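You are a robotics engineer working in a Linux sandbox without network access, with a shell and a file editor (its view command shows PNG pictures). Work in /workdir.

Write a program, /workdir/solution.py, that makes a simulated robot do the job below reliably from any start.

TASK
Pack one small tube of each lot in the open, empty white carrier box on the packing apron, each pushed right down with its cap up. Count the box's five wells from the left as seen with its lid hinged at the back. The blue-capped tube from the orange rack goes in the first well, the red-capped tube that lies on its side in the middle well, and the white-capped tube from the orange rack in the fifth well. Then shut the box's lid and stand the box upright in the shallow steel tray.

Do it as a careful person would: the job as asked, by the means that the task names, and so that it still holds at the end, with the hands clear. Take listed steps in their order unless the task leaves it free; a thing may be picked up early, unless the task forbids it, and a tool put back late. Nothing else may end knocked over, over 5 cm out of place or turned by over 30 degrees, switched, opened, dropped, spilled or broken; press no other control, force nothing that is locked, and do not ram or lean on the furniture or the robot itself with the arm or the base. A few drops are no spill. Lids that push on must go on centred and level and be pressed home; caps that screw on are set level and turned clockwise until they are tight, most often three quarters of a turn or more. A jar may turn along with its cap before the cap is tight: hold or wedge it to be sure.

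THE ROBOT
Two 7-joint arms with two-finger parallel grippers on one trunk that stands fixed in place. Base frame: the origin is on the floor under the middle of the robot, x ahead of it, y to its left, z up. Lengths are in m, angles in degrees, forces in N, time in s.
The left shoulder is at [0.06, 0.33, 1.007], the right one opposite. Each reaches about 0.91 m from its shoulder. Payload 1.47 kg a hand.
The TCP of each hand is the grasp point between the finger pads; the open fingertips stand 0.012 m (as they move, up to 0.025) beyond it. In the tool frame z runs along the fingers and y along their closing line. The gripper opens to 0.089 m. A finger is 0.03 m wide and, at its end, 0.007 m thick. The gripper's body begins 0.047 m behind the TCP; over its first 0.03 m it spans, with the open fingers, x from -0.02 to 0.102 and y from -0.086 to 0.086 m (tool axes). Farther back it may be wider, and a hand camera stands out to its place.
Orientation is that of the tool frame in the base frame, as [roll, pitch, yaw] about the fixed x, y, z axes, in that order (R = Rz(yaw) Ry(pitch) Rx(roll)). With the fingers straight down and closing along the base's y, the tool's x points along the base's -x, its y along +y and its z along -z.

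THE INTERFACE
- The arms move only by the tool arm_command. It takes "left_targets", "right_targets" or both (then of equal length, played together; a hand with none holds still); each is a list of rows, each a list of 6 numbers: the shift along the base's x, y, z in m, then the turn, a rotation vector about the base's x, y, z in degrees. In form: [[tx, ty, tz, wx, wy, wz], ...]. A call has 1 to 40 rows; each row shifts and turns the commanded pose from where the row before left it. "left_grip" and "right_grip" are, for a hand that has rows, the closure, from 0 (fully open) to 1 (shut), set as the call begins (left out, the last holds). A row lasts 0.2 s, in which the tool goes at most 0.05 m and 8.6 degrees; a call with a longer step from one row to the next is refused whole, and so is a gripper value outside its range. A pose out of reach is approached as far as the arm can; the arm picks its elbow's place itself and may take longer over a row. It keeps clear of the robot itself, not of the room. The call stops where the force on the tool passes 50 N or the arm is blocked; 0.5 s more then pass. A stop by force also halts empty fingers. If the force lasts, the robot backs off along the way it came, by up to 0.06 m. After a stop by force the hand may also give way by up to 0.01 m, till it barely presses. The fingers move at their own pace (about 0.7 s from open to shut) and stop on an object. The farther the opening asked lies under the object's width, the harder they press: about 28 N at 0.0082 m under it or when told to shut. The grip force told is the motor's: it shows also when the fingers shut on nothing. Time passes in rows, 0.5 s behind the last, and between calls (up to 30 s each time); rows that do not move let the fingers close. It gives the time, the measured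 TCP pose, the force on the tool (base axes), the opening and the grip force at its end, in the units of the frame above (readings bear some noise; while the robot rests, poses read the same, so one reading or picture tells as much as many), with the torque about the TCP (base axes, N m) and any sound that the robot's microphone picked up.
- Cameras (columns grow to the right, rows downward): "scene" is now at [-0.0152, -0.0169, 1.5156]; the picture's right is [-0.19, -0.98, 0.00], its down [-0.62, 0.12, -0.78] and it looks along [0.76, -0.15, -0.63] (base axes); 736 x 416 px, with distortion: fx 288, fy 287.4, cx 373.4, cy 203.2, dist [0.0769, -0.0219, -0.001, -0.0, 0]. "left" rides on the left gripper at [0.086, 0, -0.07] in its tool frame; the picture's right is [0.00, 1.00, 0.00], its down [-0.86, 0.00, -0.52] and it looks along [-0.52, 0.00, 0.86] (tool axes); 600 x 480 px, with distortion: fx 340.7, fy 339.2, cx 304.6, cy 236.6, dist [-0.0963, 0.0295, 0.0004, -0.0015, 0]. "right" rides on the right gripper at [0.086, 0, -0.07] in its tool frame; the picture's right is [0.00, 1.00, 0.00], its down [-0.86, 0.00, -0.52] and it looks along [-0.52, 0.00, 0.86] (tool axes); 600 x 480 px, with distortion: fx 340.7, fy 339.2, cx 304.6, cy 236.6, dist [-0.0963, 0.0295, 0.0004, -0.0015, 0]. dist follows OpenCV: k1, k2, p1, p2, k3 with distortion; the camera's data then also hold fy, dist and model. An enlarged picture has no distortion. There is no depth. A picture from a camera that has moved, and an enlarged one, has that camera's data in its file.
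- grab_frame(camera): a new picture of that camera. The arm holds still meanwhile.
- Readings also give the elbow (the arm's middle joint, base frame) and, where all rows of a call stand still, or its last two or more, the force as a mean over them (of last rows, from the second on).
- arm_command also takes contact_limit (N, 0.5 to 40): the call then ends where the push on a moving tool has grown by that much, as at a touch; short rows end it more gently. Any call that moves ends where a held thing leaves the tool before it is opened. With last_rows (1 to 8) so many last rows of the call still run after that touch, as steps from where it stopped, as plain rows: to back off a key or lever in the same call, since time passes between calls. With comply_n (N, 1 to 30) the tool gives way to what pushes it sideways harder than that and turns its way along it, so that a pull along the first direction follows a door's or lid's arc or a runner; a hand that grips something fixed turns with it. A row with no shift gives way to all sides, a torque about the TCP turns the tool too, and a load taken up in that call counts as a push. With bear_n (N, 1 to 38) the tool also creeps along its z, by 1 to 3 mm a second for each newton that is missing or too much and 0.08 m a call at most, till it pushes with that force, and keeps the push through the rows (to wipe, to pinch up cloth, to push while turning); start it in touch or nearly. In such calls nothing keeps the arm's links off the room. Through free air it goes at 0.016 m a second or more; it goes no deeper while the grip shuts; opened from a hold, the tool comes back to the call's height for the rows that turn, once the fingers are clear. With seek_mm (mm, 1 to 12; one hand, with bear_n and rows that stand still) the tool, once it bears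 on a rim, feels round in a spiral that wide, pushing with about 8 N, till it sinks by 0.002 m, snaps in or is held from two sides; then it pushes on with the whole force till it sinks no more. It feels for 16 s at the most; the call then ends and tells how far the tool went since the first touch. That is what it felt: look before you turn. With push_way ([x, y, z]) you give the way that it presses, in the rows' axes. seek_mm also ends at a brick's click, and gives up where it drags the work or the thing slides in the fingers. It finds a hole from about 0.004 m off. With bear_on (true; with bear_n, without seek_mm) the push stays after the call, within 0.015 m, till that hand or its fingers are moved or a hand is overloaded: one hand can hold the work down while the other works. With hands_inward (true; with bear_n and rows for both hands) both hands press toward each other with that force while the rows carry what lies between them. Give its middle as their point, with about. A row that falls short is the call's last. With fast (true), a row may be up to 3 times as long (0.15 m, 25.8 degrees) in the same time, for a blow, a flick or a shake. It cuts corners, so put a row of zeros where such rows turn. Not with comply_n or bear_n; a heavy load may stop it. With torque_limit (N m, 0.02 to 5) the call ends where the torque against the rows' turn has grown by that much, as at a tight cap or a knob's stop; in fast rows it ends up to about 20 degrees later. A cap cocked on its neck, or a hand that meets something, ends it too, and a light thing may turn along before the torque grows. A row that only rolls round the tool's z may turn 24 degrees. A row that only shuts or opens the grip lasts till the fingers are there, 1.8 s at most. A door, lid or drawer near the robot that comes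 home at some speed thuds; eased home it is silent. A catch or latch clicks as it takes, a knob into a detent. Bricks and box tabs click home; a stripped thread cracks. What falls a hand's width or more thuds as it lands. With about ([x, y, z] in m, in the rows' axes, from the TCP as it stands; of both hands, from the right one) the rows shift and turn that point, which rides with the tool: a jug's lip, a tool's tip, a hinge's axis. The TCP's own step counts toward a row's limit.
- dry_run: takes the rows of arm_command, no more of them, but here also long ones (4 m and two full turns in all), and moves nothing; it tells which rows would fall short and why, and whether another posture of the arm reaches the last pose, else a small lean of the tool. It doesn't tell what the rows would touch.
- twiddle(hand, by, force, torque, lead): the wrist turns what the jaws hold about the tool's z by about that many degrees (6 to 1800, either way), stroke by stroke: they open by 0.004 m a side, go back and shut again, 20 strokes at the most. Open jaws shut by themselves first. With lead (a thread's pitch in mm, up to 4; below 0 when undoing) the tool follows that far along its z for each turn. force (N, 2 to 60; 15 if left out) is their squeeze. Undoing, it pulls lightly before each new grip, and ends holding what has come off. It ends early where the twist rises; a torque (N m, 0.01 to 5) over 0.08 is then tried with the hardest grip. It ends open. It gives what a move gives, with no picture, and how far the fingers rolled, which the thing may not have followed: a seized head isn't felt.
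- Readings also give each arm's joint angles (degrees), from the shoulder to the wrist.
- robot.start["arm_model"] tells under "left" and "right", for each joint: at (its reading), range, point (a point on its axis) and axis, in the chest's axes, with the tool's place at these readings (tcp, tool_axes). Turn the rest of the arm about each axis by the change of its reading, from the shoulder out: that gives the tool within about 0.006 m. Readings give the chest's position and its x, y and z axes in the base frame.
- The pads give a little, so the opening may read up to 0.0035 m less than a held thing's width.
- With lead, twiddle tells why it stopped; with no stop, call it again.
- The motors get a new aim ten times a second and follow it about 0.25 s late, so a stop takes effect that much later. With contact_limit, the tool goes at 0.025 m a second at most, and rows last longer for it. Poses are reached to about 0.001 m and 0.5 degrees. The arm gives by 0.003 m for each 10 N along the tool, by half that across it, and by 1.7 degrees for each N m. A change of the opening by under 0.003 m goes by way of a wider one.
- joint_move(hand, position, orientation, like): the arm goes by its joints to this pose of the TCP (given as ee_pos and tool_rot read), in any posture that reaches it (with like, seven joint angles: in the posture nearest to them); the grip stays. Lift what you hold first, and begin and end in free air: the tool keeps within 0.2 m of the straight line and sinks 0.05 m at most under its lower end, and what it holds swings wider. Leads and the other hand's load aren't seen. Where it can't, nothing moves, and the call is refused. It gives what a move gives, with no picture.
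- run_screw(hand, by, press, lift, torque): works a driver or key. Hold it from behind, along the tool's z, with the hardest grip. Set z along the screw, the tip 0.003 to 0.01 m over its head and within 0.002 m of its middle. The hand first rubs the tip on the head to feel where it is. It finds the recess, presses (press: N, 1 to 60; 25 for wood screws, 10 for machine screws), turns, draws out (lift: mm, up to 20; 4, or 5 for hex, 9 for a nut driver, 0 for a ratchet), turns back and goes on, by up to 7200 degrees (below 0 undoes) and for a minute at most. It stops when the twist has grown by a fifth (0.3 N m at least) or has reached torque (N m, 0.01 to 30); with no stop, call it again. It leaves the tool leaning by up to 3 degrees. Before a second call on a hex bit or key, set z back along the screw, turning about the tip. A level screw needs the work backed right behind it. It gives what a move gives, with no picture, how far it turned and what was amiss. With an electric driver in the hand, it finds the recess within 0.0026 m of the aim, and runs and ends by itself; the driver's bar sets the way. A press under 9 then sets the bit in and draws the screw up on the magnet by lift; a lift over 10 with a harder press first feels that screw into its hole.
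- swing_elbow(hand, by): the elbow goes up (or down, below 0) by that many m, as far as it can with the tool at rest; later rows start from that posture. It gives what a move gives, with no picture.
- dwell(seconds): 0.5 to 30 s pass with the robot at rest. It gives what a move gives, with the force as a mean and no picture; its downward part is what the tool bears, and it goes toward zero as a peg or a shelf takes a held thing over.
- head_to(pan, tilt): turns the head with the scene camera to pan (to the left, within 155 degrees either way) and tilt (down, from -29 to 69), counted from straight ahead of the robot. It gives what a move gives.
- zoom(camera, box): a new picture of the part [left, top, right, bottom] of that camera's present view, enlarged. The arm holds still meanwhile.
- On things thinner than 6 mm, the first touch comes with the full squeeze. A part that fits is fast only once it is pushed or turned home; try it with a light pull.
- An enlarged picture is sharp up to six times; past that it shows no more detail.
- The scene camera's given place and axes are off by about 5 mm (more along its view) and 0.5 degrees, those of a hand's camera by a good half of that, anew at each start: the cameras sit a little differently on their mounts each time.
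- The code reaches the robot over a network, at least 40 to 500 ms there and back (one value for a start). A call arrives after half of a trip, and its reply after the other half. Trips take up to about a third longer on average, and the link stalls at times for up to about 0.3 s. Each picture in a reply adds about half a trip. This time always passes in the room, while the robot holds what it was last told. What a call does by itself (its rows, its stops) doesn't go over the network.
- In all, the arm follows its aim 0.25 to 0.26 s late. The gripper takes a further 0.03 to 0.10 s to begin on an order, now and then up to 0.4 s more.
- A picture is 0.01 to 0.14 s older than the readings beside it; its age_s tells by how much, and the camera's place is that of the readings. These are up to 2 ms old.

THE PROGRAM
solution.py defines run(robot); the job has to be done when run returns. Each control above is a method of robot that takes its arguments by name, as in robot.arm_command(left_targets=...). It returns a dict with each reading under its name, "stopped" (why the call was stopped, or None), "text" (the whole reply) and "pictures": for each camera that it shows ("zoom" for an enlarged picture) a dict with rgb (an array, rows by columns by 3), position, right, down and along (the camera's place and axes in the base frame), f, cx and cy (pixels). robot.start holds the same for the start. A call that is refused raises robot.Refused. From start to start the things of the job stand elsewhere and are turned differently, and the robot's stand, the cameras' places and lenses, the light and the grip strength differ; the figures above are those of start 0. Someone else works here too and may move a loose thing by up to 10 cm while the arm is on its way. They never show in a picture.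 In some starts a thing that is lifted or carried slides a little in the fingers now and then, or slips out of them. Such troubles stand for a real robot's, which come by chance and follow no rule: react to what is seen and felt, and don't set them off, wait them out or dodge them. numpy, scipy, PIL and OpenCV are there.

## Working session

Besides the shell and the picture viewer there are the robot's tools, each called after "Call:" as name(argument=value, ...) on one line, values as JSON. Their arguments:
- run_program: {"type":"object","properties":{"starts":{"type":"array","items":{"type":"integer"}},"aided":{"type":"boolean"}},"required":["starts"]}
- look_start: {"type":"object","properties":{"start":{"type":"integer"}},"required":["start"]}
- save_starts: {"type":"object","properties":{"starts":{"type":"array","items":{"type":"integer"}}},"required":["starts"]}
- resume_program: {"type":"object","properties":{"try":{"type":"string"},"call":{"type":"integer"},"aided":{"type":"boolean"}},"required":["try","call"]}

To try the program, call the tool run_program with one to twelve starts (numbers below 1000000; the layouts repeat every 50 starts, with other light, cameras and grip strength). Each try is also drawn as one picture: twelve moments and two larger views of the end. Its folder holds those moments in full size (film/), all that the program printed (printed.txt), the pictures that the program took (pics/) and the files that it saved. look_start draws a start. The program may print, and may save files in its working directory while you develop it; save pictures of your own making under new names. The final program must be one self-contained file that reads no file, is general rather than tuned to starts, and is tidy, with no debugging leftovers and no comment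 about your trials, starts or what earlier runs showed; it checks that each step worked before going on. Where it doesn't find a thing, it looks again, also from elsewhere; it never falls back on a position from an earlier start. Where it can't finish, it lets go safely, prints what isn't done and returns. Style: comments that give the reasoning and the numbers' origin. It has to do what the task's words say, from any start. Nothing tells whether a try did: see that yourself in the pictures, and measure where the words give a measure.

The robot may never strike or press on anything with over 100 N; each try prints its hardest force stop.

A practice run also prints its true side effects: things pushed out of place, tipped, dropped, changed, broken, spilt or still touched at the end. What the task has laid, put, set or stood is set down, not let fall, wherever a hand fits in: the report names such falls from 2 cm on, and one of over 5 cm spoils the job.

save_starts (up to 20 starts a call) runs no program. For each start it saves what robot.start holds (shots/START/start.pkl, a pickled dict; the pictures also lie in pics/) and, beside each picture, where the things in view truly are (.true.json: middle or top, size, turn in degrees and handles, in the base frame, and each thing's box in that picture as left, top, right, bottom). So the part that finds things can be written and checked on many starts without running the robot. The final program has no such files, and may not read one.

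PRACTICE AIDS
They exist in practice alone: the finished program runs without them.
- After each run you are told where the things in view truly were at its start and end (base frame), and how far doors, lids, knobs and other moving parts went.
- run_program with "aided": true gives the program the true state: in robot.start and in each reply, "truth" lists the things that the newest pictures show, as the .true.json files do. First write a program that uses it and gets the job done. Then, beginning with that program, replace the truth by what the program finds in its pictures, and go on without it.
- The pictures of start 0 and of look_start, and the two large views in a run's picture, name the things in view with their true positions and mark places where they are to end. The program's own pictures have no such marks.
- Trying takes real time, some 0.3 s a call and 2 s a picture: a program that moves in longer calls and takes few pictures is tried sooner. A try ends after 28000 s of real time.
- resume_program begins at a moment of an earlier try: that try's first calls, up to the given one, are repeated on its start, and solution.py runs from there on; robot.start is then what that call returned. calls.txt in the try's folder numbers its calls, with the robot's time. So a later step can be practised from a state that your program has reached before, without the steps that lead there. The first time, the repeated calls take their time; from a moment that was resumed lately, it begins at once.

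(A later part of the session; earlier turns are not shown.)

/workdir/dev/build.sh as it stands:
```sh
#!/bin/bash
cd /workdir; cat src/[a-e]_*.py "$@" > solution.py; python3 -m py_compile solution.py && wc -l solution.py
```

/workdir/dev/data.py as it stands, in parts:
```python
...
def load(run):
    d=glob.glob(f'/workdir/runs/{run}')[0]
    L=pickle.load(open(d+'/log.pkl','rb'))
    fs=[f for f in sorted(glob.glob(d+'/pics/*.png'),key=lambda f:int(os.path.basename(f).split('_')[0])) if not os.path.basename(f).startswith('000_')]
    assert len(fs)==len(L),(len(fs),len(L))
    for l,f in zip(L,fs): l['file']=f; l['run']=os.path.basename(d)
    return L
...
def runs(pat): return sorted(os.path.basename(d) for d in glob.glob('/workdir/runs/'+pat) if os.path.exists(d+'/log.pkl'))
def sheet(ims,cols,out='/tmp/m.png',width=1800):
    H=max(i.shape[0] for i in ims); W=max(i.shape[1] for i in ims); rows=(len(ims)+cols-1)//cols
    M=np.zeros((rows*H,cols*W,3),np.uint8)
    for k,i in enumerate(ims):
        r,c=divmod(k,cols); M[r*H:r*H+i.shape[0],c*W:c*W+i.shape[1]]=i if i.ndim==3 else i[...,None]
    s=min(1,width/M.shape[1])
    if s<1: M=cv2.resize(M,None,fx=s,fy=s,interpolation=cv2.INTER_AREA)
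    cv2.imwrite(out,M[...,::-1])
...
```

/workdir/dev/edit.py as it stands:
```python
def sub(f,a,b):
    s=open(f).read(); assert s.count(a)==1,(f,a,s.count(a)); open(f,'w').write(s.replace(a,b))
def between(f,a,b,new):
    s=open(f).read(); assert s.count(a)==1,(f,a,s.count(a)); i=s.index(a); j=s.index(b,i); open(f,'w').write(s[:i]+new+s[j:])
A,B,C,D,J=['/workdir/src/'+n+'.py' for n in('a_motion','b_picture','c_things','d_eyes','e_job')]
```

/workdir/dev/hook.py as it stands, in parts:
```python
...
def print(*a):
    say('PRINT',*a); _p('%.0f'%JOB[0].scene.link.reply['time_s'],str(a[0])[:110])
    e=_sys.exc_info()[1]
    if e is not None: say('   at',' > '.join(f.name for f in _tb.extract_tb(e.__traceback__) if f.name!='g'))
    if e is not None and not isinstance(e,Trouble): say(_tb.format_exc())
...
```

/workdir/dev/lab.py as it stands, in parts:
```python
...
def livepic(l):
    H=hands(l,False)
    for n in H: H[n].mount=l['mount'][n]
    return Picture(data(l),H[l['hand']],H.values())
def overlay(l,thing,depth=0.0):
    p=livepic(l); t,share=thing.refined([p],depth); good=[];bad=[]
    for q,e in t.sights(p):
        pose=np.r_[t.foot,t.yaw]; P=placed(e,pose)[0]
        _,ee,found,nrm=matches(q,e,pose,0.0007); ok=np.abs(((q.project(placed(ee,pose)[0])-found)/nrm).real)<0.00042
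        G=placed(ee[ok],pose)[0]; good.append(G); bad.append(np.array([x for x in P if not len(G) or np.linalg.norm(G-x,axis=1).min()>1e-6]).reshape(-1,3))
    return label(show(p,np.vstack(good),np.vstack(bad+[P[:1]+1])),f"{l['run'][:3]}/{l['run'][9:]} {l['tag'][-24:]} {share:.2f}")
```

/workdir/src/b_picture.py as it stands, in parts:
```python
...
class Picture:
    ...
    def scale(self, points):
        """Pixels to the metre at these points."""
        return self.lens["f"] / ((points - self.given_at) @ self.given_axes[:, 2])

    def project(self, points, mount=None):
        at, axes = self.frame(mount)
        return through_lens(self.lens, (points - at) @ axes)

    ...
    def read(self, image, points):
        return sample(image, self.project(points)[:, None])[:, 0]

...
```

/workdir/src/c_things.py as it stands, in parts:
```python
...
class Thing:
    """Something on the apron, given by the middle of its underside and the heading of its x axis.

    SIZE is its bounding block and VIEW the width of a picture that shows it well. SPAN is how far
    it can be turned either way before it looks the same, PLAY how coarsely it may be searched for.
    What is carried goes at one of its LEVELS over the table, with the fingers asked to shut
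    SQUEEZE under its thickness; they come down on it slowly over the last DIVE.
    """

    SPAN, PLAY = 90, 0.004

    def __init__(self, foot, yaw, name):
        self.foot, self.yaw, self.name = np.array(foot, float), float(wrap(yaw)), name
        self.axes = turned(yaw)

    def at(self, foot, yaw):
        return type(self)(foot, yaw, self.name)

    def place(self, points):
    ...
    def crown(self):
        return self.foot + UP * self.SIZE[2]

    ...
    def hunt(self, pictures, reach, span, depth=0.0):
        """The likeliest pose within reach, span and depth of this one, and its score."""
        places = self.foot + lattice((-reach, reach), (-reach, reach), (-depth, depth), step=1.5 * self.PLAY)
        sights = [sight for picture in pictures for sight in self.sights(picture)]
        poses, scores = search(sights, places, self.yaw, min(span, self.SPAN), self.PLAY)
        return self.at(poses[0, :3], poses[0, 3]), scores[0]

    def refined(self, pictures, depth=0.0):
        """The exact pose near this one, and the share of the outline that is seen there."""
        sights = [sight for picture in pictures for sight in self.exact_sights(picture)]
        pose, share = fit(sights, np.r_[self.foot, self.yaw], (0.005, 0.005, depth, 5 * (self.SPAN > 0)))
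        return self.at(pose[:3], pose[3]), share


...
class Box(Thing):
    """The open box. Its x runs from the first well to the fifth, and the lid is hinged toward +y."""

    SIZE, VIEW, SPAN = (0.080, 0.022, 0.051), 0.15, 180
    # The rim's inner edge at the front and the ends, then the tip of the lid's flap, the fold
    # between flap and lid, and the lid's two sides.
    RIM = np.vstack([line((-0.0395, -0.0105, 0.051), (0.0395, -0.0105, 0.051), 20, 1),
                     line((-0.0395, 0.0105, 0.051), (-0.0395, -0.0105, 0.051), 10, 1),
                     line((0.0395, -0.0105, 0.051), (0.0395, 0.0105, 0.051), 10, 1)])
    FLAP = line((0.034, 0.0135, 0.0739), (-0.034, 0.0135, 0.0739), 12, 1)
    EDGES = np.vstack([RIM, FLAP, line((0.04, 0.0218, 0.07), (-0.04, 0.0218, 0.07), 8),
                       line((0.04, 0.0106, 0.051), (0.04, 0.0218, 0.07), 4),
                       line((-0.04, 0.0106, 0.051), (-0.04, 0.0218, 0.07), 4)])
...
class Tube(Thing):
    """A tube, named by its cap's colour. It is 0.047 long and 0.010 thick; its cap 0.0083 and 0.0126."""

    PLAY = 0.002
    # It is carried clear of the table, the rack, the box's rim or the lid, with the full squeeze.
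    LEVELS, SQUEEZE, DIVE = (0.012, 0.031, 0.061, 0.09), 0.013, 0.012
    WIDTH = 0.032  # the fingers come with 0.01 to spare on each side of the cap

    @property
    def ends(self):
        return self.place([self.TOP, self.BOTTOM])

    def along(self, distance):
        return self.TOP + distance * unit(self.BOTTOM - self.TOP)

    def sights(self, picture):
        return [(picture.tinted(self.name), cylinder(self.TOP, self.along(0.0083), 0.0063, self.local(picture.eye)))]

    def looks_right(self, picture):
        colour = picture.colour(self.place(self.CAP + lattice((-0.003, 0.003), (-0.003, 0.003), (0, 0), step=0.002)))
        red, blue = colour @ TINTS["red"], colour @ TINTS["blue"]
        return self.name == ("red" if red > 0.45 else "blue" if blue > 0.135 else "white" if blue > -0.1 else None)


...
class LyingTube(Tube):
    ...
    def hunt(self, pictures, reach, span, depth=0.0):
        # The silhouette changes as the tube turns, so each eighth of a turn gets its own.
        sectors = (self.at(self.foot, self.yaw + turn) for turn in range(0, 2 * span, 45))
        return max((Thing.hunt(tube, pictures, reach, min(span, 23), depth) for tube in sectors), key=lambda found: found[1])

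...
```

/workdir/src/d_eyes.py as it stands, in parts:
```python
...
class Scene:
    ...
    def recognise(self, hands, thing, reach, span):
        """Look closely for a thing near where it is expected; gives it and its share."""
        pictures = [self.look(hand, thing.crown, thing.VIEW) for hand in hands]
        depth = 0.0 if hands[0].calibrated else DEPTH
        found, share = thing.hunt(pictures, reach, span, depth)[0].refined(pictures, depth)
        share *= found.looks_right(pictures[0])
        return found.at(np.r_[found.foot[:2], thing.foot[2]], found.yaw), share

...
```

```bash
cd /workdir; cat > /tmp/e.py <<'E'
exec(open('/workdir/dev/edit.py').read())
sub(C,"""    it can be turned either way before it looks the same, PLAY how coarsely it may be searched for.
""","""    it can be turned either way before it looks the same, PLAY how coarsely it may be searched for,
    and VAGUE how much higher or lower its outline may seem, as when a rounded rim shows several edges.
""")
sub(C,"    SPAN, PLAY = 90, 0.004\n","    SPAN, PLAY, VAGUE = 90, 0.004, 0.003\n")
sub(C,"    SIZE, VIEW, SPAN = (0.080, 0.022, 0.051), 0.15, 180\n","    SIZE, VIEW, SPAN, VAGUE = (0.080, 0.022, 0.051), 0.15, 180, 0.0\n")
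sub(C,"    PLAY = 0.002\n","    PLAY, VAGUE = 0.002, 0.0\n")
sub(D,".refined(pictures, depth)\n",".refined(pictures, depth or thing.VAGUE)\n")
E
python3 /tmp/e.py; cat > /tmp/o.py <<'E'
exec(open('/workdir/dev/lab.py').read())
ims=[]
for r in runs('02[24]_*'):
    if r=='024_start14': continue
    L=load(r)
    for k,l in enumerate(L):
        if l['tag'].startswith('stand_in_tray') :
            p=livepic(l)
            for K,n in((Tray,'steel tray'),):
                T=l['T'][n]; t=K(np.r_[T['centre'][:2],0.82],T['yaw'],n)
                c=p.project(t.crown[None])[0]
                if abs(c-(300+240j))>90 or not 0.8<600/p.scale(t.crown)/K.VIEW<1.25: continue
                h=t.hunt([p],0.012,10)[0]; f0,s0=h.refined([p])
                f1,s1=h.refined([p],0.003)
                print(r,k,l['tag'][-28:],K.__name__,'dist %.3f'%(p.lens['f']/p.scale(t.crown)),'s0 %.2f s1 %.2f'%(s0,s1),'dz %.1f'%(1000*(f1.foot[2]-t.foot[2])),'e0',1000*(f0.foot-t.foot)[:2],'e1',1000*(f1.foot-t.foot)[:2])
                if s1<0.8: ims.append(overlay(l,h,0.003))
sheet(ims[:6],3)
E
python3 /tmp/o.py
```

```text
022_start1 51 nd_in_tray/confirm/recognise Tray dist 0.254 s0 0.71 s1 0.73 dz -0.8 e0 [-0.55  0.58] e1 [-0.43  0.29]
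022_start1 53 _tray/move/confirm/recognise Tray dist 0.175 s0 0.71 s1 0.82 dz 2.7 e0 [-0.56 -0.14] e1 [-1.24 -0.01]
022_start1 55 nd_in_tray/confirm/recognise Tray dist 0.254 s0 0.80 s1 0.89 dz 1.2 e0 [-0.87  0.15] e1 [-1.12 -0.14]
022_start4 57 nd_in_tray/confirm/recognise Tray dist 0.253 s0 0.98 s1 0.98 dz 0.6 e0 [-0.93  0.22] e1 [-0.97  0.3 ]
022_start4 59 _tray/move/confirm/recognise Tray dist 0.172 s0 0.63 s1 0.80 dz 1.1 e0 [ 0.75 -0.81] e1 [ 0.89 -0.74]
022_start4 61 nd_in_tray/confirm/recognise Tray dist 0.252 s0 0.96 s1 0.96 dz 0.1 e0 [0.77 1.67] e1 [0.77 1.66]
022_start6 49 nd_in_tray/confirm/recognise Tray dist 0.253 s0 1.00 s1 1.00 dz 0.5 e0 [-0.86  0.18] e1 [-0.9   0.17]
022_start6 51 _tray/move/confirm/recognise Tray dist 0.171 s0 0.87 s1 0.85 dz 0.5 e0 [-0.52  0.35] e1 [-0.54  0.36]
022_start6 53 nd_in_tray/confirm/recognise Tray dist 0.256 s0 1.00 s1 1.00 dz 0.7 e0 [-1.03  0.4 ] e1 [-1.13  0.38]
022_start8 50 nd_in_tray/confirm/recognise Tray dist 0.253 s0 0.93 s1 0.91 dz 0.6 e0 [0.54 1.46] e1 [0.51 1.51]
022_start8 52 _tray/move/confirm/recognise Tray dist 0.172 s0 0.63 s1 0.80 dz 2.3 e0 [-0.56 -0.79] e1 [-0.31 -1.3 ]
022_start8 54 nd_in_tray/confirm/recognise Tray dist 0.254 s0 0.96 s1 0.91 dz 0.8 e0 [0.12 1.78] e1 [0.09 1.85]
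024_start0 55 nd_in_tray/confirm/recognise Tray dist 0.253 s0 1.00 s1 1.00 dz 0.5 e0 [-1.49 -0.17] e1 [-1.54 -0.18]
024_start0 57 _tray/move/confirm/recognise Tray dist 0.176 s0 0.71 s1 0.82 dz -1.6 e0 [-0.36 -0.85] e1 [-0.57 -0.5 ]
024_start0 59 nd_in_tray/confirm/recognise Tray dist 0.255 s0 0.93 s1 0.96 dz 0.9 e0 [-1.8  -0.39] e1 [-1.84 -0.38]
024_start10 50 nd_in_tray/confirm/recognise Tray dist 0.258 s0 0.95 s1 0.95 dz 0.6 e0 [-0.08  0.6 ] e1 [-0.09  0.63]
024_start10 52 _tray/move/confirm/recognise Tray dist 0.172 s0 0.88 s1 0.88 dz 2.3 e0 [0.68 1.41] e1 [0.21 1.68]
024_start10 54 nd_in_tray/confirm/recognise Tray dist 0.252 s0 0.98 s1 0.95 dz 0.7 e0 [0.03 0.75] e1 [0.05 0.83]
024_start11 64 nd_in_tray/confirm/recognise Tray dist 0.255 s0 1.00 s1 1.00 dz 0.9 e0 [-0.62  0.  ] e1 [-0.66 -0.04]
024_start11 66 _tray/move/confirm/recognise Tray dist 0.172 s0 0.84 s1 0.89 dz 0.9 e0 [-0.54  1.36] e1 [-0.46  1.36]
024_start11 68 nd_in_tray/confirm/recognise Tray dist 0.254 s0 1.00 s1 1.00 dz 0.9 e0 [-0.66  0.24] e1 [-0.7   0.22]
024_start12 55 nd_in_tray/confirm/recognise Tray dist 0.254 s0 0.86 s1 1.00 dz 1.3 e0 [-0.88  0.46] e1 [-1.17  0.41]
024_start12 57 _tray/move/confirm/recognise Tray dist 0.174 s0 0.65 s1 0.88 dz 1.0 e0 [ 1.38 -0.12] e1 [1.4  0.04]
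024_start12 59 nd_in_tray/confirm/recognise Tray dist 0.253 s0 0.64 s1 1.00 dz 1.3 e0 [1.18 0.01] e1 [ 0.88 -0.13]
024_start13 77 nd_in_tray/confirm/recognise Tray dist 0.254 s0 1.00 s1 1.00 dz 0.5 e0 [-0.72  0.67] e1 [-0.77  0.66]
024_start13 79 _tray/move/confirm/recognise Tray dist 0.172 s0 0.88 s1 0.88 dz 2.4 e0 [-0.16 -0.76] e1 [-0.25 -1.33]
024_start13 81 nd_in_tray/confirm/recognise Tray dist 0.255 s0 0.98 s1 0.96 dz 0.3 e0 [-1.    1.98] e1 [-1.01  1.96]
024_start3 76 nd_in_tray/confirm/recognise Tray dist 0.255 s0 0.96 s1 0.88 dz 1.1 e0 [-0.54  0.33] e1 [-0.17  0.84]
024_start3 78 _tray/move/confirm/recognise Tray dist 0.174 s0 0.65 s1 0.87 dz 2.3 e0 [-1.37  0.84] e1 [-0.92  0.38]
024_start3 80 nd_in_tray/confirm/recognise Tray dist 0.254 s0 0.91 s1 0.89 dz 1.0 e0 [-0.44  0.47] e1 [-0.09  0.99]
024_start9 60 nd_in_tray/confirm/recognise Tray dist 0.255 s0 0.96 s1 0.96 dz 0.3 e0 [-0.75  0.36] e1 [-0.77  0.36]
024_start9 62 _tray/move/confirm/recognise Tray dist 0.174 s0 0.79 s1 0.87 dz 2.3 e0 [-2.29 -0.84] e1 [-1.56 -0.8 ]
024_start9 64 nd_in_tray/confirm/recognise Tray dist 0.253 s0 0.96 s1 0.98 dz -0.1 e0 [1.09 2.  ] e1 [1.09 2.02]
```

View /tmp/m.png

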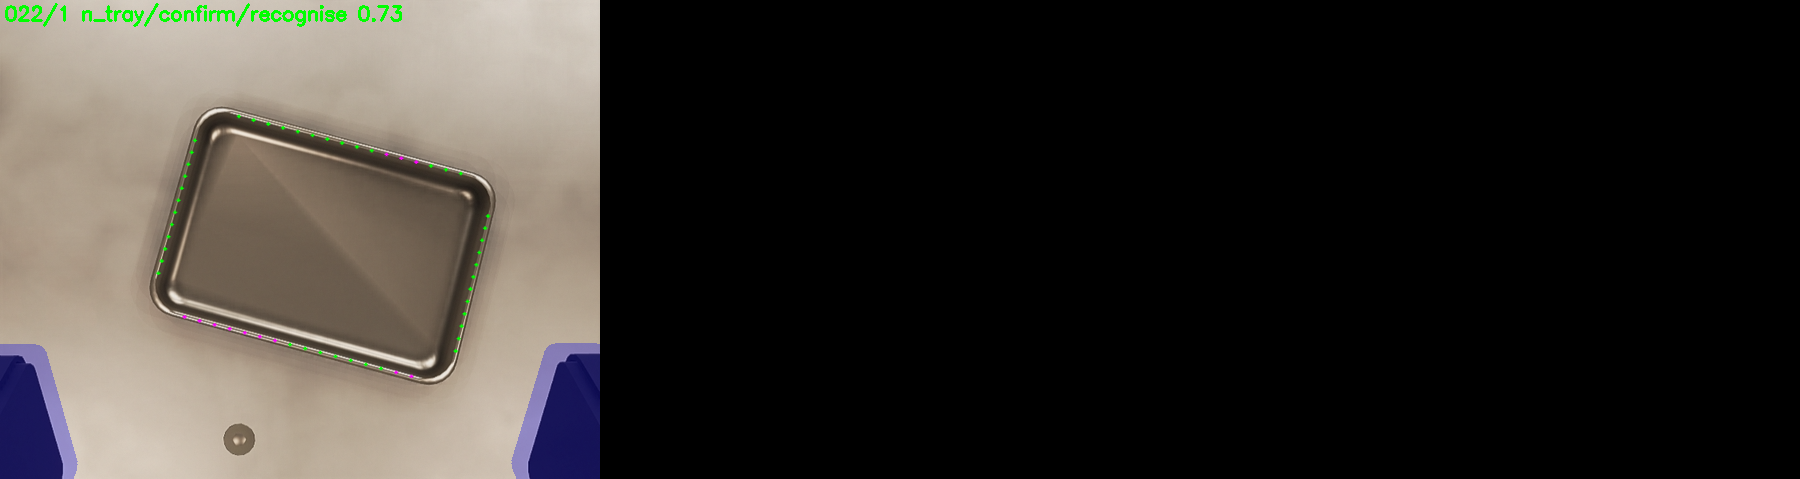

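```bash
cd /workdir; dev/build.sh dev/hook.py; timeout 200 python3 dev/mock.py 0 3 | tail -5
```

```text
1702 solution.py
3 ok, 0 failed
```

Call:
run_program(starts=[14,2,5,7,15,16,17,18,19], aided=true)

```text
start 14: the program ran to its end; ended at 561 s after 331 calls; force stops 0; side effects: none; picture: runs/025_start14/film.png
truly, at the start (base frame, m): small tube middle [0.757, -0.236, 0.846], turned -90.0 degrees; first well of the carrier box in dial pocket 4 top [0.664, 0.116, 0.822], turned -130.0 degrees; racked small tube middle [0.757, -0.158, 0.846], turned -90.0 degrees; last well of the carrier box in dial pocket 4 top [0.626, 0.07, 0.822], turned -130.0 degrees; red-capped old-lot tube middle [0.653, -0.047, 0.826], turned 0.0 degrees; middle well of the carrier box in dial pocket 4 top [0.645, 0.093, 0.822], turned -130.0 degrees; box lid middle [0.658, 0.082, 0.883], turned to 120.0 degrees (shut 0.0, open 115.0); carrier box middle [0.645, 0.093, 0.845], turned -130.0 degrees; steel tray middle [0.687, -0.429, 0.828], turned -80.0 degrees; tube rack middle [0.77, -0.21, 0.831], turned -90.0 degrees; check button middle [0.796, 0.348, 0.895], slid to -0.0 (shut 0.0, open 0.004)
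truly, at the end (base frame, m): small tube middle [0.69, -0.456, 0.849], turned 101.0 degrees; first well of the carrier box in dial pocket 4 top [0.691, -0.456, 0.826], turned 100.0 degrees; racked small tube middle [0.68, -0.397, 0.849], turned 87.0 degrees; last well of the carrier box in dial pocket 4 top [0.68, -0.397, 0.826], turned 100.0 degrees; red-capped old-lot tube middle [0.685, -0.427, 0.849], turned 55.0 degrees; middle well of the carrier box in dial pocket 4 top [0.686, -0.426, 0.826], turned 100.0 degrees; box lid middle [0.688, -0.426, 0.875], turned to 0.0 degrees (shut 0.0, open 115.0); carrier box middle [0.686, -0.426, 0.849], turned 100.0 degrees; steel tray middle [0.687, -0.429, 0.828], turned -80.0 degrees; reset button middle [0.796, 0.477, 0.895], slid to -0.0 (shut 0.0, open 0.004); index button middle [0.796, 0.413, 0.895], slid to -0.0 (shut 0.0, open 0.004); emergency stop button middle [0.8, 0.541, 0.916], slid to 0.0 (shut 0.0, open 0.007); print button middle [0.763, -0.615, 0.9], slid to -0.0 (shut 0.0, open 0.004); check button middle [0.796, 0.348, 0.895], slid to -0.0 (shut 0.0, open 0.004); label printer middle [0.801, -0.585, 0.857], turned -90.0 degrees; printer lid middle [0.841, -0.585, 0.902], turned to -0.0 degrees (shut 0.0, open 105.0)
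truly, parts that move: box lid turns from 0 (shut) to 115 (open) degrees: 120 at the start, -0 to 120.8 on the way, 0 at the end; check button slides from 0 (shut) to 4 (open) mm: -0 at the start, -0 to -0 on the way, -0 at the end; index button slides from 0 (shut) to 4 (open) mm: -0 at the start, -0 to -0 on the way, -0 at the end; print button slides from 0 (shut) to 4 (open) mm: -0 at the start, -0 to -0 on the way, -0 at the end; printer lid turns from 0 (shut) to 105 (open) degrees: -0 at the start, -0 to -0 on the way, -0 at the end; check scale tare button slides from 0 (shut) to 2 (open) mm: -0 at the start, -0 to -0 on the way, -0 at the end; top drawer slides from 0 (shut) to 340 (open) mm: 0 at the start, 0 to 0 on the way, 0 at the end; feeder switch turns from 0 (shut) to 90 (open) degrees: 0 at the start, 0 to 0 on the way, 0 at the end
216 Trouble: the right fingers stopped at 0.0000 m, not 0.011 m
561 Done: the three tubes are packed, and the shut box stands in the tray.

start 2: the program ran to its end; ended at 611 s after 315 calls; force stops 0; side effects: none; picture: runs/025_start2/film.png
truly, at the start (base frame, m): small tube middle [0.807, -0.186, 0.846], turned -90.0 degrees; first well of the carrier box in dial pocket 4 top [0.683, 0.077, 0.822], turned 56.0 degrees; racked small tube middle [0.807, -0.108, 0.846], turned -90.0 degrees; last well of the carrier box in dial pocket 4 top [0.717, 0.127, 0.822], turned 56.0 degrees; red-capped old-lot tube middle [0.703, 0.003, 0.826], turned 0.0 degrees; middle well of the carrier box in dial pocket 4 top [0.7, 0.102, 0.822], turned 56.0 degrees; box lid middle [0.686, 0.111, 0.883], turned to 120.0 degrees (shut 0.0, open 115.0); carrier box middle [0.7, 0.102, 0.845], turned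 56.0 degrees; steel tray middle [0.632, -0.402, 0.828], turned 54.0 degrees
truly, at the end (base frame, m): small tube middle [0.65, -0.377, 0.849], turned -137.0 degrees; first well of the carrier box in dial pocket 4 top [0.649, -0.377, 0.826], turned -126.0 degrees; racked small tube middle [0.614, -0.425, 0.849], turned -152.0 degrees; last well of the carrier box in dial pocket 4 top [0.614, -0.426, 0.826], turned -126.0 degrees; red-capped old-lot tube middle [0.632, -0.4, 0.849], turned -53.0 degrees; middle well of the carrier box in dial pocket 4 top [0.632, -0.401, 0.826], turned -126.0 degrees; box lid middle [0.63, -0.4, 0.875], turned to 0.1 degrees (shut 0.0, open 115.0); carrier box middle [0.632, -0.401, 0.849], turned -126.0 degrees; steel tray middle [0.632, -0.402, 0.828], turned 54.0 degrees; index button middle [0.846, 0.463, 0.895], slid to -0.0 (shut 0.0, open 0.004); check button middle [0.846, 0.398, 0.895], slid to -0.0 (shut 0.0, open 0.004); reset button middle [0.846, 0.527, 0.895], slid to -0.0 (shut 0.0, open 0.004); emergency stop button middle [0.85, 0.591, 0.916], slid to 0.0 (shut 0.0, open 0.007); label printer middle [0.851, -0.535, 0.857], turned -90.0 degrees; printer lid middle [0.891, -0.535, 0.902], turned to -0.0 degrees (shut 0.0, open 105.0)
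truly, parts that move: box lid turns from 0 (shut) to 115 (open) degrees: 120 at the start, -0 to 120.8 on the way, 0.1 at the end; print button slides from 0 (shut) to 4 (open) mm: -0 at the start, -0 to -0 on the way, -0 at the end; printer lid turns from 0 (shut) to 105 (open) degrees: -0 at the start, -0 to -0 on the way, -0 at the end; box lid turns from 0 (shut) to 115 (open) degrees: 120 at the start, 120 to 120 on the way, 120 at the end; top drawer slides from 0 (shut) to 340 (open) mm: 0 at the start, 0 to 0 on the way, 0 at the end; check button slides from 0 (shut) to 4 (open) mm: -0 at the start, -0 to -0 on the way, -0 at the end; box lid turns from 0 (shut) to 115 (open) degrees: -0 at the start, -0 to -0 on the way, -0 at the end; index button slides from 0 (shut) to 4 (open) mm: -0 at the start, -0 to -0 on the way, -0 at the end
611 Done: the three tubes are packed, and the shut box stands in the tray.

start 5: the program ran to its end; ended at 509 s after 278 calls; force stops 0; side effects: none; picture: runs/025_start5/film.png
truly, at the start (base frame, m): small tube middle [0.757, -0.236, 0.846], turned -90.0 degrees; first well of the carrier box in dial pocket 4 top [0.662, 0.06, 0.822], turned 42.0 degrees; racked small tube middle [0.757, -0.158, 0.846], turned -90.0 degrees; last well of the carrier box in dial pocket 4 top [0.706, 0.1, 0.822], turned 42.0 degrees; red-capped old-lot tube middle [0.653, -0.047, 0.826], turned 0.0 degrees; middle well of the carrier box in dial pocket 4 top [0.684, 0.08, 0.822], turned 42.0 degrees; box lid middle [0.673, 0.093, 0.883], turned to 120.0 degrees (shut 0.0, open 115.0); carrier box middle [0.684, 0.08, 0.845], turned 42.0 degrees; steel tray middle [0.559, -0.09, 0.828], turned 98.0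 degrees; tube rack middle [0.77, -0.21, 0.831], turned -90.0 degrees
truly, at the end (base frame, m): small tube middle [0.554, -0.059, 0.849], turned -82.0 degrees; first well of the carrier box in dial pocket 4 top [0.555, -0.059, 0.826], turned -82.0 degrees; racked small tube middle [0.564, -0.118, 0.849], turned -92.0 degrees; last well of the carrier box in dial pocket 4 top [0.563, -0.119, 0.826], turned -82.0 degrees; red-capped old-lot tube middle [0.559, -0.09, 0.849], turned 0.0 degrees; middle well of the carrier box in dial pocket 4 top [0.559, -0.089, 0.826], turned -82.0 degrees; box lid middle [0.557, -0.089, 0.875], turned to 0.0 degrees (shut 0.0, open 115.0); carrier box middle [0.559, -0.089, 0.849], turned -82.0 degrees; steel tray middle [0.559, -0.09, 0.828], turned 98.0 degrees; reset button middle [0.796, 0.477, 0.895], slid to -0.0 (shut 0.0, open 0.004); index button middle [0.796, 0.413, 0.895], slid to -0.0 (shut 0.0, open 0.004); emergency stop button middle [0.8, 0.541, 0.916], slid to 0.0 (shut 0.0, open 0.007); print button middle [0.763, -0.615, 0.9], slid to -0.0 (shut 0.0, open 0.004); check button middle [0.796, 0.348, 0.895], slid to -0.0 (shut 0.0, open 0.004); label printer middle [0.801, -0.585, 0.857], turned -90.0 degrees; printer lid middle [0.841, -0.585, 0.902], turned to -0.0 degrees (shut 0.0, open 105.0)
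truly, parts that move: box lid turns from 0 (shut) to 115 (open) degrees: 120 at the start, -0 to 120.1 on the way, 0 at the end; check button slides from 0 (shut) to 4 (open) mm: -0 at the start, -0 to -0 on the way, -0 at the end; index button slides from 0 (shut) to 4 (open) mm: -0 at the start, -0 to -0 on the way, -0 at the end; print button slides from 0 (shut) to 4 (open) mm: -0 at the start, -0 to -0 on the way, -0 at the end; printer lid turns from 0 (shut) to 105 (open) degrees: -0 at the start, -0 to -0 on the way, -0 at the end; check scale tare button slides from 0 (shut) to 2 (open) mm: -0 at the start, -0 to -0 on the way, -0 at the end; box lid turns from 0 (shut) to 115 (open) degrees: 120 at the start, 120 to 120 on the way, 120 at the end; top drawer slides from 0 (shut) to 340 (open) mm: 0 at the start, 0 to 0 on the way, 0 at the end
509 Done: the three tubes are packed, and the shut box stands in the tray.

start 7: the program ran to its end; ended at 480 s after 307 calls; force stops 0; side effects: none; picture: runs/025_start7/film.png
truly, at the start (base frame, m): small tube middle [0.807, -0.136, 0.846], turned -90.0 degrees; first well of the carrier box in dial pocket 4 top [0.7, 0.109, 0.822], turned 18.0 degrees; racked small tube middle [0.807, -0.058, 0.846], turned -90.0 degrees; last well of the carrier box in dial pocket 4 top [0.758, 0.127, 0.822], turned 18.0 degrees; red-capped old-lot tube middle [0.703, 0.053, 0.826], turned 0.0 degrees; middle well of the carrier box in dial pocket 4 top [0.729, 0.118, 0.822], turned 18.0 degrees; box lid middle [0.724, 0.134, 0.883], turned to 120.0 degrees (shut 0.0, open 115.0); carrier box middle [0.729, 0.118, 0.845], turned 18.0 degrees; steel tray middle [0.732, -0.267, 0.828],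 turned 159.0 degrees
truly, at the end (base frame, m): small tube middle [0.761, -0.277, 0.849], turned 145.0 degrees; first well of the carrier box in dial pocket 4 top [0.76, -0.276, 0.826], turned 160.0 degrees; racked small tube middle [0.705, -0.256, 0.849], turned 138.0 degrees; last well of the carrier box in dial pocket 4 top [0.704, -0.256, 0.826], turned 160.0 degrees; red-capped old-lot tube middle [0.733, -0.267, 0.849], turned -133.0 degrees; middle well of the carrier box in dial pocket 4 top [0.732, -0.266, 0.826], turned 160.0 degrees; box lid middle [0.733, -0.264, 0.875], turned to -0.0 degrees (shut 0.0, open 115.0); carrier box middle [0.732, -0.266, 0.849], turned 160.0 degrees; steel tray middle [0.732, -0.267, 0.828], turned 159.0 degrees; print button middle [0.813, -0.515, 0.9], slid to -0.0 (shut 0.0, open 0.004); check button middle [0.846, 0.448, 0.895], slid to -0.0 (shut 0.0, open 0.004); index button middle [0.846, 0.513, 0.895], slid to -0.0 (shut 0.0, open 0.004); reset button middle [0.846, 0.577, 0.895], slid to -0.0 (shut 0.0, open 0.004); label printer middle [0.851, -0.485, 0.857], turned -90.0 degrees; emergency stop button middle [0.85, 0.641, 0.916], slid to 0.0 (shut 0.0, open 0.007); printer lid middle [0.891, -0.485, 0.902], turned to -0.0 degrees (shut 0.0, open 105.0)
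truly, parts that move: box lid turns from 0 (shut) to 115 (open) degrees: 120 at the start, -0 to 120.2 on the way, -0 at the end; print button slides from 0 (shut) to 4 (open) mm: -0 at the start, -0 to -0 on the way, -0 at the end; top drawer slides from 0 (shut) to 340 (open) mm: 0 at the start, 0 to 0 on the way, 0 at the end; check button slides from 0 (shut) to 4 (open) mm: -0 at the start, -0 to -0 on the way, -0 at the end; check scale tare button slides from 0 (shut) to 2 (open) mm: -0 at the start, -0 to -0 on the way, -0 at the end; printer lid turns from 0 (shut) to 105 (open) degrees: -0 at the start, -0 to -0 on the way, -0 at the end; box lid turns from 0 (shut) to 115 (open) degrees: 120 at the start, 120 to 120 on the way, 120 at the end; box lid turns from 0 (shut) to 115 (open) degrees: -0 at the start, -0 to -0 on the way, -0 at the end
480 Done: the three tubes are packed, and the shut box stands in the tray.

start 15: the program ran to its end; ended at 737 s after 373 calls; force stops 0; side effects: none; picture: runs/025_start15/film.png
truly, at the start (base frame, m): small tube middle [0.757, -0.236, 0.846], turned -90.0 degrees; first well of the carrier box in dial pocket 4 top [0.633, 0.116, 0.822], turned -57.0 degrees; racked small tube middle [0.757, -0.158, 0.846], turned -90.0 degrees; last well of the carrier box in dial pocket 4 top [0.665, 0.066, 0.822], turned -57.0 degrees; red-capped old-lot tube middle [0.653, -0.047, 0.826], turned 0.0 degrees; middle well of the carrier box in dial pocket 4 top [0.649, 0.091, 0.822], turned -57.0 degrees; box lid middle [0.663, 0.1, 0.883], turned to 120.0 degrees (shut 0.0, open 115.0); carrier box middle [0.649, 0.091, 0.845], turned -57.0 degrees; steel tray middle [0.522, -0.303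, 0.828], turned 102.0 degrees
truly, at the end (base frame, m): small tube middle [0.526, -0.33, 0.849], turned 57.0 degrees; first well of the carrier box in dial pocket 4 top [0.526, -0.331, 0.826], turned 102.0 degrees; racked small tube middle [0.514, -0.272, 0.849], turned 86.0 degrees; last well of the carrier box in dial pocket 4 top [0.513, -0.273, 0.826], turned 102.0 degrees; red-capped old-lot tube middle [0.52, -0.302, 0.849], turned 56.0 degrees; middle well of the carrier box in dial pocket 4 top [0.519, -0.302, 0.826], turned 102.0 degrees; box lid middle [0.521, -0.301, 0.875], turned to 0.0 degrees (shut 0.0, open 115.0); carrier box middle [0.519, -0.302, 0.849], turned 102.0 degrees; steel tray middle [0.522, -0.303, 0.828], turned 102.0 degrees; reset button middle [0.795, 0.477, 0.895], slid to -0.0 (shut 0.0, open 0.004); index button middle [0.795, 0.413, 0.895], slid to -0.0 (shut 0.0, open 0.004); emergency stop button middle [0.8, 0.541, 0.916], slid to 0.0 (shut 0.0, open 0.007); print button middle [0.763, -0.615, 0.9], slid to -0.0 (shut 0.0, open 0.004); check button middle [0.795, 0.349, 0.895], slid to -0.0 (shut 0.0, open 0.004); label printer middle [0.801, -0.585, 0.857], turned -90.0 degrees; printer lid middle [0.841, -0.585, 0.902], turned to -0.0 degrees (shut 0.0, open 105.0)
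truly, parts that move: box lid turns from 0 (shut) to 115 (open) degrees: 120 at the start, -0 to 120.2 on the way, 0 at the end; check button slides from 0 (shut) to 4 (open) mm: -0 at the start, -0 to -0 on the way, -0 at the end; index button slides from 0 (shut) to 4 (open) mm: -0 at the start, -0 to -0 on the way, -0 at the end; print button slides from 0 (shut) to 4 (open) mm: -0 at the start, -0 to -0 on the way, -0 at the end; printer lid turns from 0 (shut) to 105 (open) degrees: -0 at the start, -0 to -0 on the way, -0 at the end; check scale tare button slides from 0 (shut) to 2 (open) mm: -0 at the start, -0 to -0 on the way, -0 at the end; top drawer slides from 0 (shut) to 340 (open) mm: 0 at the start, 0 to 0 on the way, 0 at the end; feeder switch turns from 0 (shut) to 90 (open) degrees: 0 at the start, 0 to 0 on the way, 0 at the end
188 Trouble: the right hand lost what it held
736 Done: the three tubes are packed, and the shut box stands in the tray.

start 16: the program ran to its end; ended at 456 s after 256 calls; force stops 0; side effects: none; picture: runs/025_start16/film.png
truly, at the start (base frame, m): small tube middle [0.707, -0.186, 0.846], turned -90.0 degrees; first well of the carrier box in dial pocket 4 top [0.611, 0.166, 0.822], turned -99.0 degrees; racked small tube middle [0.707, -0.108, 0.846], turned -90.0 degrees; last well of the carrier box in dial pocket 4 top [0.601, 0.106, 0.822], turned -99.0 degrees; red-capped old-lot tube middle [0.603, 0.003, 0.826], turned 0.0 degrees; middle well of the carrier box in dial pocket 4 top [0.606, 0.136, 0.822], turned -99.0 degrees; box lid middle [0.623, 0.133, 0.883], turned to 120.0 degrees (shut 0.0, open 115.0); carrier box middle [0.606, 0.136, 0.845], turned -99.0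 degrees; steel tray middle [0.545, -0.398, 0.828], turned 125.0 degrees; print button middle [0.713, -0.565, 0.9], slid to -0.0 (shut 0.0, open 0.004); top drawer middle [0.542, 0.14, 0.655], slid to 0.0 (shut 0.0, open 0.34)
truly, at the end (base frame, m): small tube middle [0.561, -0.425, 0.849], turned 114.0 degrees; first well of the carrier box in dial pocket 4 top [0.562, -0.424, 0.826], turned 125.0 degrees; racked small tube middle [0.527, -0.375, 0.849], turned 103.0 degrees; last well of the carrier box in dial pocket 4 top [0.528, -0.375, 0.826], turned 125.0 degrees; red-capped old-lot tube middle [0.544, -0.4, 0.849], turned -158.0 degrees; middle well of the carrier box in dial pocket 4 top [0.545, -0.399, 0.826], turned 125.0 degrees; box lid middle [0.547, -0.398, 0.875], turned to 0.0 degrees (shut 0.0, open 115.0); carrier box middle [0.545, -0.399, 0.849], turned 125.0 degrees; steel tray middle [0.545, -0.398, 0.828], turned 125.0 degrees; print button middle [0.713, -0.565, 0.9], slid to -0.0 (shut 0.0, open 0.004); index button middle [0.746, 0.463, 0.895], slid to -0.0 (shut 0.0, open 0.004); check button middle [0.746, 0.398, 0.895], slid to -0.0 (shut 0.0, open 0.004); reset button middle [0.746, 0.527, 0.895], slid to -0.0 (shut 0.0, open 0.004); emergency stop button middle [0.75, 0.591, 0.916], slid to 0.0 (shut 0.0, open 0.007); label printer middle [0.751, -0.535, 0.857], turned -90.0 degrees; printer lid middle [0.791, -0.535, 0.902], turned to -0.0 degrees (shut 0.0, open 105.0)
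truly, parts that move: box lid turns from 0 (shut) to 115 (open) degrees: 120 at the start, -0 to 120.5 on the way, 0 at the end; print button slides from 0 (shut) to 4 (open) mm: -0 at the start, -0 to -0 on the way, -0 at the end; top drawer slides from 0 (shut) to 340 (open) mm: 0 at the start, 0 to 0 on the way, 0 at the end; index button slides from 0 (shut) to 4 (open) mm: -0 at the start, -0 to -0 on the way, -0 at the end; check scale tare button slides from 0 (shut) to 2 (open) mm: -0 at the start, -0 to -0 on the way, -0 at the end; printer lid turns from 0 (shut) to 105 (open) degrees: -0 at the start, -0 to -0 on the way, -0 at the end; check button slides from 0 (shut) to 4 (open) mm: -0 at the start, -0 to -0 on the way, -0 at the end; gauge needle turns from 0 (shut) to 270 (open) degrees: 162 at the start, 162 to 162 on the way, 162 at the end
456 Done: the three tubes are packed, and the shut box stands in the tray.

start 17: the program ran to its end; ended at 744 s after 374 calls; force stops 0; side effects: none; picture: runs/025_start17/film.png
truly, at the start (base frame, m): small tube middle [0.757, -0.136, 0.846], turned -90.0 degrees; first well of the carrier box in dial pocket 4 top [0.636, 0.106, 0.822], turned 30.0 degrees; racked small tube middle [0.757, -0.058, 0.846], turned -90.0 degrees; last well of the carrier box in dial pocket 4 top [0.688, 0.136, 0.822], turned 30.0 degrees; red-capped old-lot tube middle [0.653, 0.053, 0.826], turned 0.0 degrees; middle well of the carrier box in dial pocket 4 top [0.662, 0.121, 0.822], turned 30.0 degrees; box lid middle [0.654, 0.136, 0.883], turned to 120.0 degrees (shut 0.0, open 115.0); carrier box middle [0.662, 0.121, 0.845], turned 30.0 degrees; steel tray middle [0.59, -0.084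, 0.828], turned -27.0 degrees
truly, at the end (base frame, m): small tube middle [0.618, -0.098, 0.849], turned 127.0 degrees; first well of the carrier box in dial pocket 4 top [0.617, -0.097, 0.826], turned 153.0 degrees; racked small tube middle [0.565, -0.069, 0.849], turned 133.0 degrees; last well of the carrier box in dial pocket 4 top [0.564, -0.07, 0.826], turned 153.0 degrees; red-capped old-lot tube middle [0.591, -0.084, 0.849], turned -12.0 degrees; middle well of the carrier box in dial pocket 4 top [0.591, -0.083, 0.826], turned 153.0 degrees; box lid middle [0.592, -0.081, 0.875], turned to 0.0 degrees (shut 0.0, open 115.0); carrier box middle [0.591, -0.083, 0.849], turned 153.0 degrees; steel tray middle [0.59, -0.084, 0.828], turned -27.0 degrees; print button middle [0.763, -0.515, 0.9], slid to -0.0 (shut 0.0, open 0.004); check button middle [0.795, 0.449, 0.895], slid to -0.0 (shut 0.0, open 0.004); index button middle [0.795, 0.513, 0.895], slid to -0.0 (shut 0.0, open 0.004); reset button middle [0.795, 0.577, 0.895], slid to -0.0 (shut 0.0, open 0.004); label printer middle [0.801, -0.485, 0.857], turned -90.0 degrees; printer lid middle [0.841, -0.485, 0.902], turned to -0.0 degrees (shut 0.0, open 105.0); emergency stop button middle [0.8, 0.641, 0.916], slid to 0.0 (shut 0.0, open 0.007)
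truly, parts that move: box lid turns from 0 (shut) to 115 (open) degrees: 120 at the start, -0 to 120.8 on the way, 0 at the end; print button slides from 0 (shut) to 4 (open) mm: -0 at the start, -0 to -0 on the way, -0 at the end; check scale tare button slides from 0 (shut) to 2 (open) mm: -0 at the start, -0 to -0 on the way, -0 at the end; printer lid turns from 0 (shut) to 105 (open) degrees: -0 at the start, -0 to -0 on the way, -0 at the end; box lid turns from 0 (shut) to 115 (open) degrees: 120 at the start, 120 to 120 on the way, 120 at the end; top drawer slides from 0 (shut) to 340 (open) mm: 0 at the start, 0 to 0 on the way, 0 at the end; box lid turns from 0 (shut) to 115 (open) degrees: -0 at the start, -0 to -0 on the way, -0 at the end; check button slides from 0 (shut) to 4 (open) mm: -0 at the start, -0 to -0 on the way, -0 at the end
301 Trouble: the left hand lost what it held
744 Done: the three tubes are packed, and the shut box stands in the tray.

start 18: the program ran to its end; ended at 852 s after 473 calls; force stops 0; side effects: none; picture: runs/025_start18/film.png
truly, at the start (base frame, m): small tube middle [0.757, -0.186, 0.846], turned -90.0 degrees; first well of the carrier box in dial pocket 4 top [0.618, 0.122, 0.822], turned -72.0 degrees; racked small tube middle [0.757, -0.108, 0.846], turned -90.0 degrees; last well of the carrier box in dial pocket 4 top [0.636, 0.065, 0.822], turned -72.0 degrees; red-capped old-lot tube middle [0.653, 0.003, 0.826], turned 0.0 degrees; middle well of the carrier box in dial pocket 4 top [0.627, 0.094, 0.822], turned -72.0 degrees; box lid middle [0.643, 0.099, 0.883], turned to 120.0 degrees (shut 0.0, open 115.0); carrier box middle [0.627, 0.094, 0.845], turned -72.0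 degrees; steel tray middle [0.631, -0.226, 0.828], turned -61.0 degrees
truly, at the end (base frame, m): small tube middle [0.645, -0.251, 0.849], turned 93.0 degrees; first well of the carrier box in dial pocket 4 top [0.645, -0.251, 0.826], turned 119.0 degrees; racked small tube middle [0.615, -0.199, 0.849], turned 98.0 degrees; last well of the carrier box in dial pocket 4 top [0.615, -0.199, 0.826], turned 119.0 degrees; red-capped old-lot tube middle [0.63, -0.225, 0.849], turned -166.0 degrees; middle well of the carrier box in dial pocket 4 top [0.63, -0.225, 0.826], turned 119.0 degrees; box lid middle [0.632, -0.224, 0.875], turned to 0.0 degrees (shut 0.0, open 115.0); carrier box middle [0.63, -0.225, 0.849], turned 119.0 degrees; steel tray middle [0.631, -0.226, 0.828], turned -61.0 degrees; print button middle [0.763, -0.565, 0.9], slid to -0.0 (shut 0.0, open 0.004); index button middle [0.796, 0.463, 0.895], slid to -0.0 (shut 0.0, open 0.004); check button middle [0.796, 0.398, 0.895], slid to -0.0 (shut 0.0, open 0.004); reset button middle [0.796, 0.527, 0.895], slid to -0.0 (shut 0.0, open 0.004); emergency stop button middle [0.8, 0.591, 0.916], slid to 0.0 (shut 0.0, open 0.007); label printer middle [0.801, -0.535, 0.857], turned -90.0 degrees; printer lid middle [0.841, -0.535, 0.902], turned to -0.0 degrees (shut 0.0, open 105.0)
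truly, parts that move: box lid turns from 0 (shut) to 115 (open) degrees: 120 at the start, -0 to 120.1 on the way, 0 at the end; check button slides from 0 (shut) to 4 (open) mm: -0 at the start, -0 to -0 on the way, -0 at the end; top drawer slides from 0 (shut) to 340 (open) mm: 0 at the start, 0 to 0 on the way, 0 at the end; check scale tare button slides from 0 (shut) to 2 (open) mm: -0 at the start, -0 to -0 on the way, -0 at the end; print button slides from 0 (shut) to 4 (open) mm: -0 at the start, -0 to -0 on the way, -0 at the end; printer lid turns from 0 (shut) to 105 (open) degrees: -0 at the start, -0 to -0 on the way, -0 at the end; box lid turns from 0 (shut) to 115 (open) degrees: 120 at the start, 120 to 120 on the way, 120 at the end; index button slides from 0 (shut) to 4 (open) mm: -0 at the start, -0 to -0 on the way, -0 at the end
271 Trouble: the right hand lost what it held
402 Trouble: the right hand lost what it held
530 Trouble: the left hand lost what it held
852 Done: the three tubes are packed, and the shut box stands in the tray.

start 19: the program ran to its end; ended at 632 s after 368 calls; force stops 0; side effects: none; picture: runs/025_start19/film.png
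truly, at the start (base frame, m): small tube middle [0.707, -0.236, 0.846], turned -90.0 degrees; first well of the carrier box in dial pocket 4 top [0.623, 0.126, 0.822], turned -115.0 degrees; racked small tube middle [0.707, -0.158, 0.846], turned -90.0 degrees; last well of the carrier box in dial pocket 4 top [0.598, 0.072, 0.822], turned -115.0 degrees; red-capped old-lot tube middle [0.603, -0.047, 0.826], turned 0.0 degrees; middle well of the carrier box in dial pocket 4 top [0.61, 0.099, 0.822], turned -115.0 degrees; box lid middle [0.625, 0.092, 0.883], turned to 120.0 degrees (shut 0.0, open 115.0); carrier box middle [0.61, 0.099, 0.845], turned -115.0 degrees; steel tray middle [0.499, -0.358, 0.828], turned 27.0 degrees; print button middle [0.713, -0.615, 0.9], slid to -0.0 (shut 0.0, open 0.004)
truly, at the end (base frame, m): small tube middle [0.523, -0.343, 0.849], turned -155.0 degrees; first well of the carrier box in dial pocket 4 top [0.524, -0.344, 0.826], turned -153.0 degrees; racked small tube middle [0.469, -0.371, 0.849], turned 157.0 degrees; last well of the carrier box in dial pocket 4 top [0.47, -0.371, 0.826], turned -153.0 degrees; red-capped old-lot tube middle [0.496, -0.358, 0.849], turned -75.0 degrees; middle well of the carrier box in dial pocket 4 top [0.497, -0.357, 0.826], turned -153.0 degrees; box lid middle [0.496, -0.355, 0.875], turned to 0.1 degrees (shut 0.0, open 115.0); carrier box middle [0.497, -0.357, 0.849], turned -153.0 degrees; steel tray middle [0.499, -0.358, 0.828], turned 27.0 degrees; reset button middle [0.746, 0.477, 0.895], slid to -0.0 (shut 0.0, open 0.004); index button middle [0.746, 0.413, 0.895], slid to -0.0 (shut 0.0, open 0.004); emergency stop button middle [0.75, 0.541, 0.916], slid to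 0.0 (shut 0.0, open 0.007); print button middle [0.713, -0.615, 0.9], slid to -0.0 (shut 0.0, open 0.004); check button middle [0.746, 0.348, 0.895], slid to -0.0 (shut 0.0, open 0.004); label printer middle [0.751, -0.585, 0.857], turned -90.0 degrees; printer lid middle [0.791, -0.585, 0.902], turned to -0.0 degrees (shut 0.0, open 105.0)
truly, parts that move: box lid turns from 0 (shut) to 115 (open) degrees: 120 at the start, -0 to 121 on the way, 0.1 at the end; print button slides from 0 (shut) to 4 (open) mm: -0 at the start, -0 to -0 on the way, -0 at the end; index button slides from 0 (shut) to 4 (open) mm: -0 at the start, -0 to -0 on the way, -0 at the end; top drawer slides from 0 (shut) to 340 (open) mm: 0 at the start, 0 to 0 on the way, 0 at the end; check scale tare button slides from 0 (shut) to 2 (open) mm: -0 at the start, -0 to -0 on the way, -0 at the end; check button slides from 0 (shut) to 4 (open) mm: -0 at the start, -0 to -0 on the way, -0 at the end; gauge needle turns from 0 (shut) to 270 (open) degrees: 162 at the start, 162 to 162 on the way, 162 at the end; printer lid turns from 0 (shut) to 105 (open) degrees: -0 at the start, -0 to -0 on the way, -0 at the end
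322 Trouble: the right hand lost what it held
632 Done: the three tubes are packed, and the shut box stands in the tray.
```

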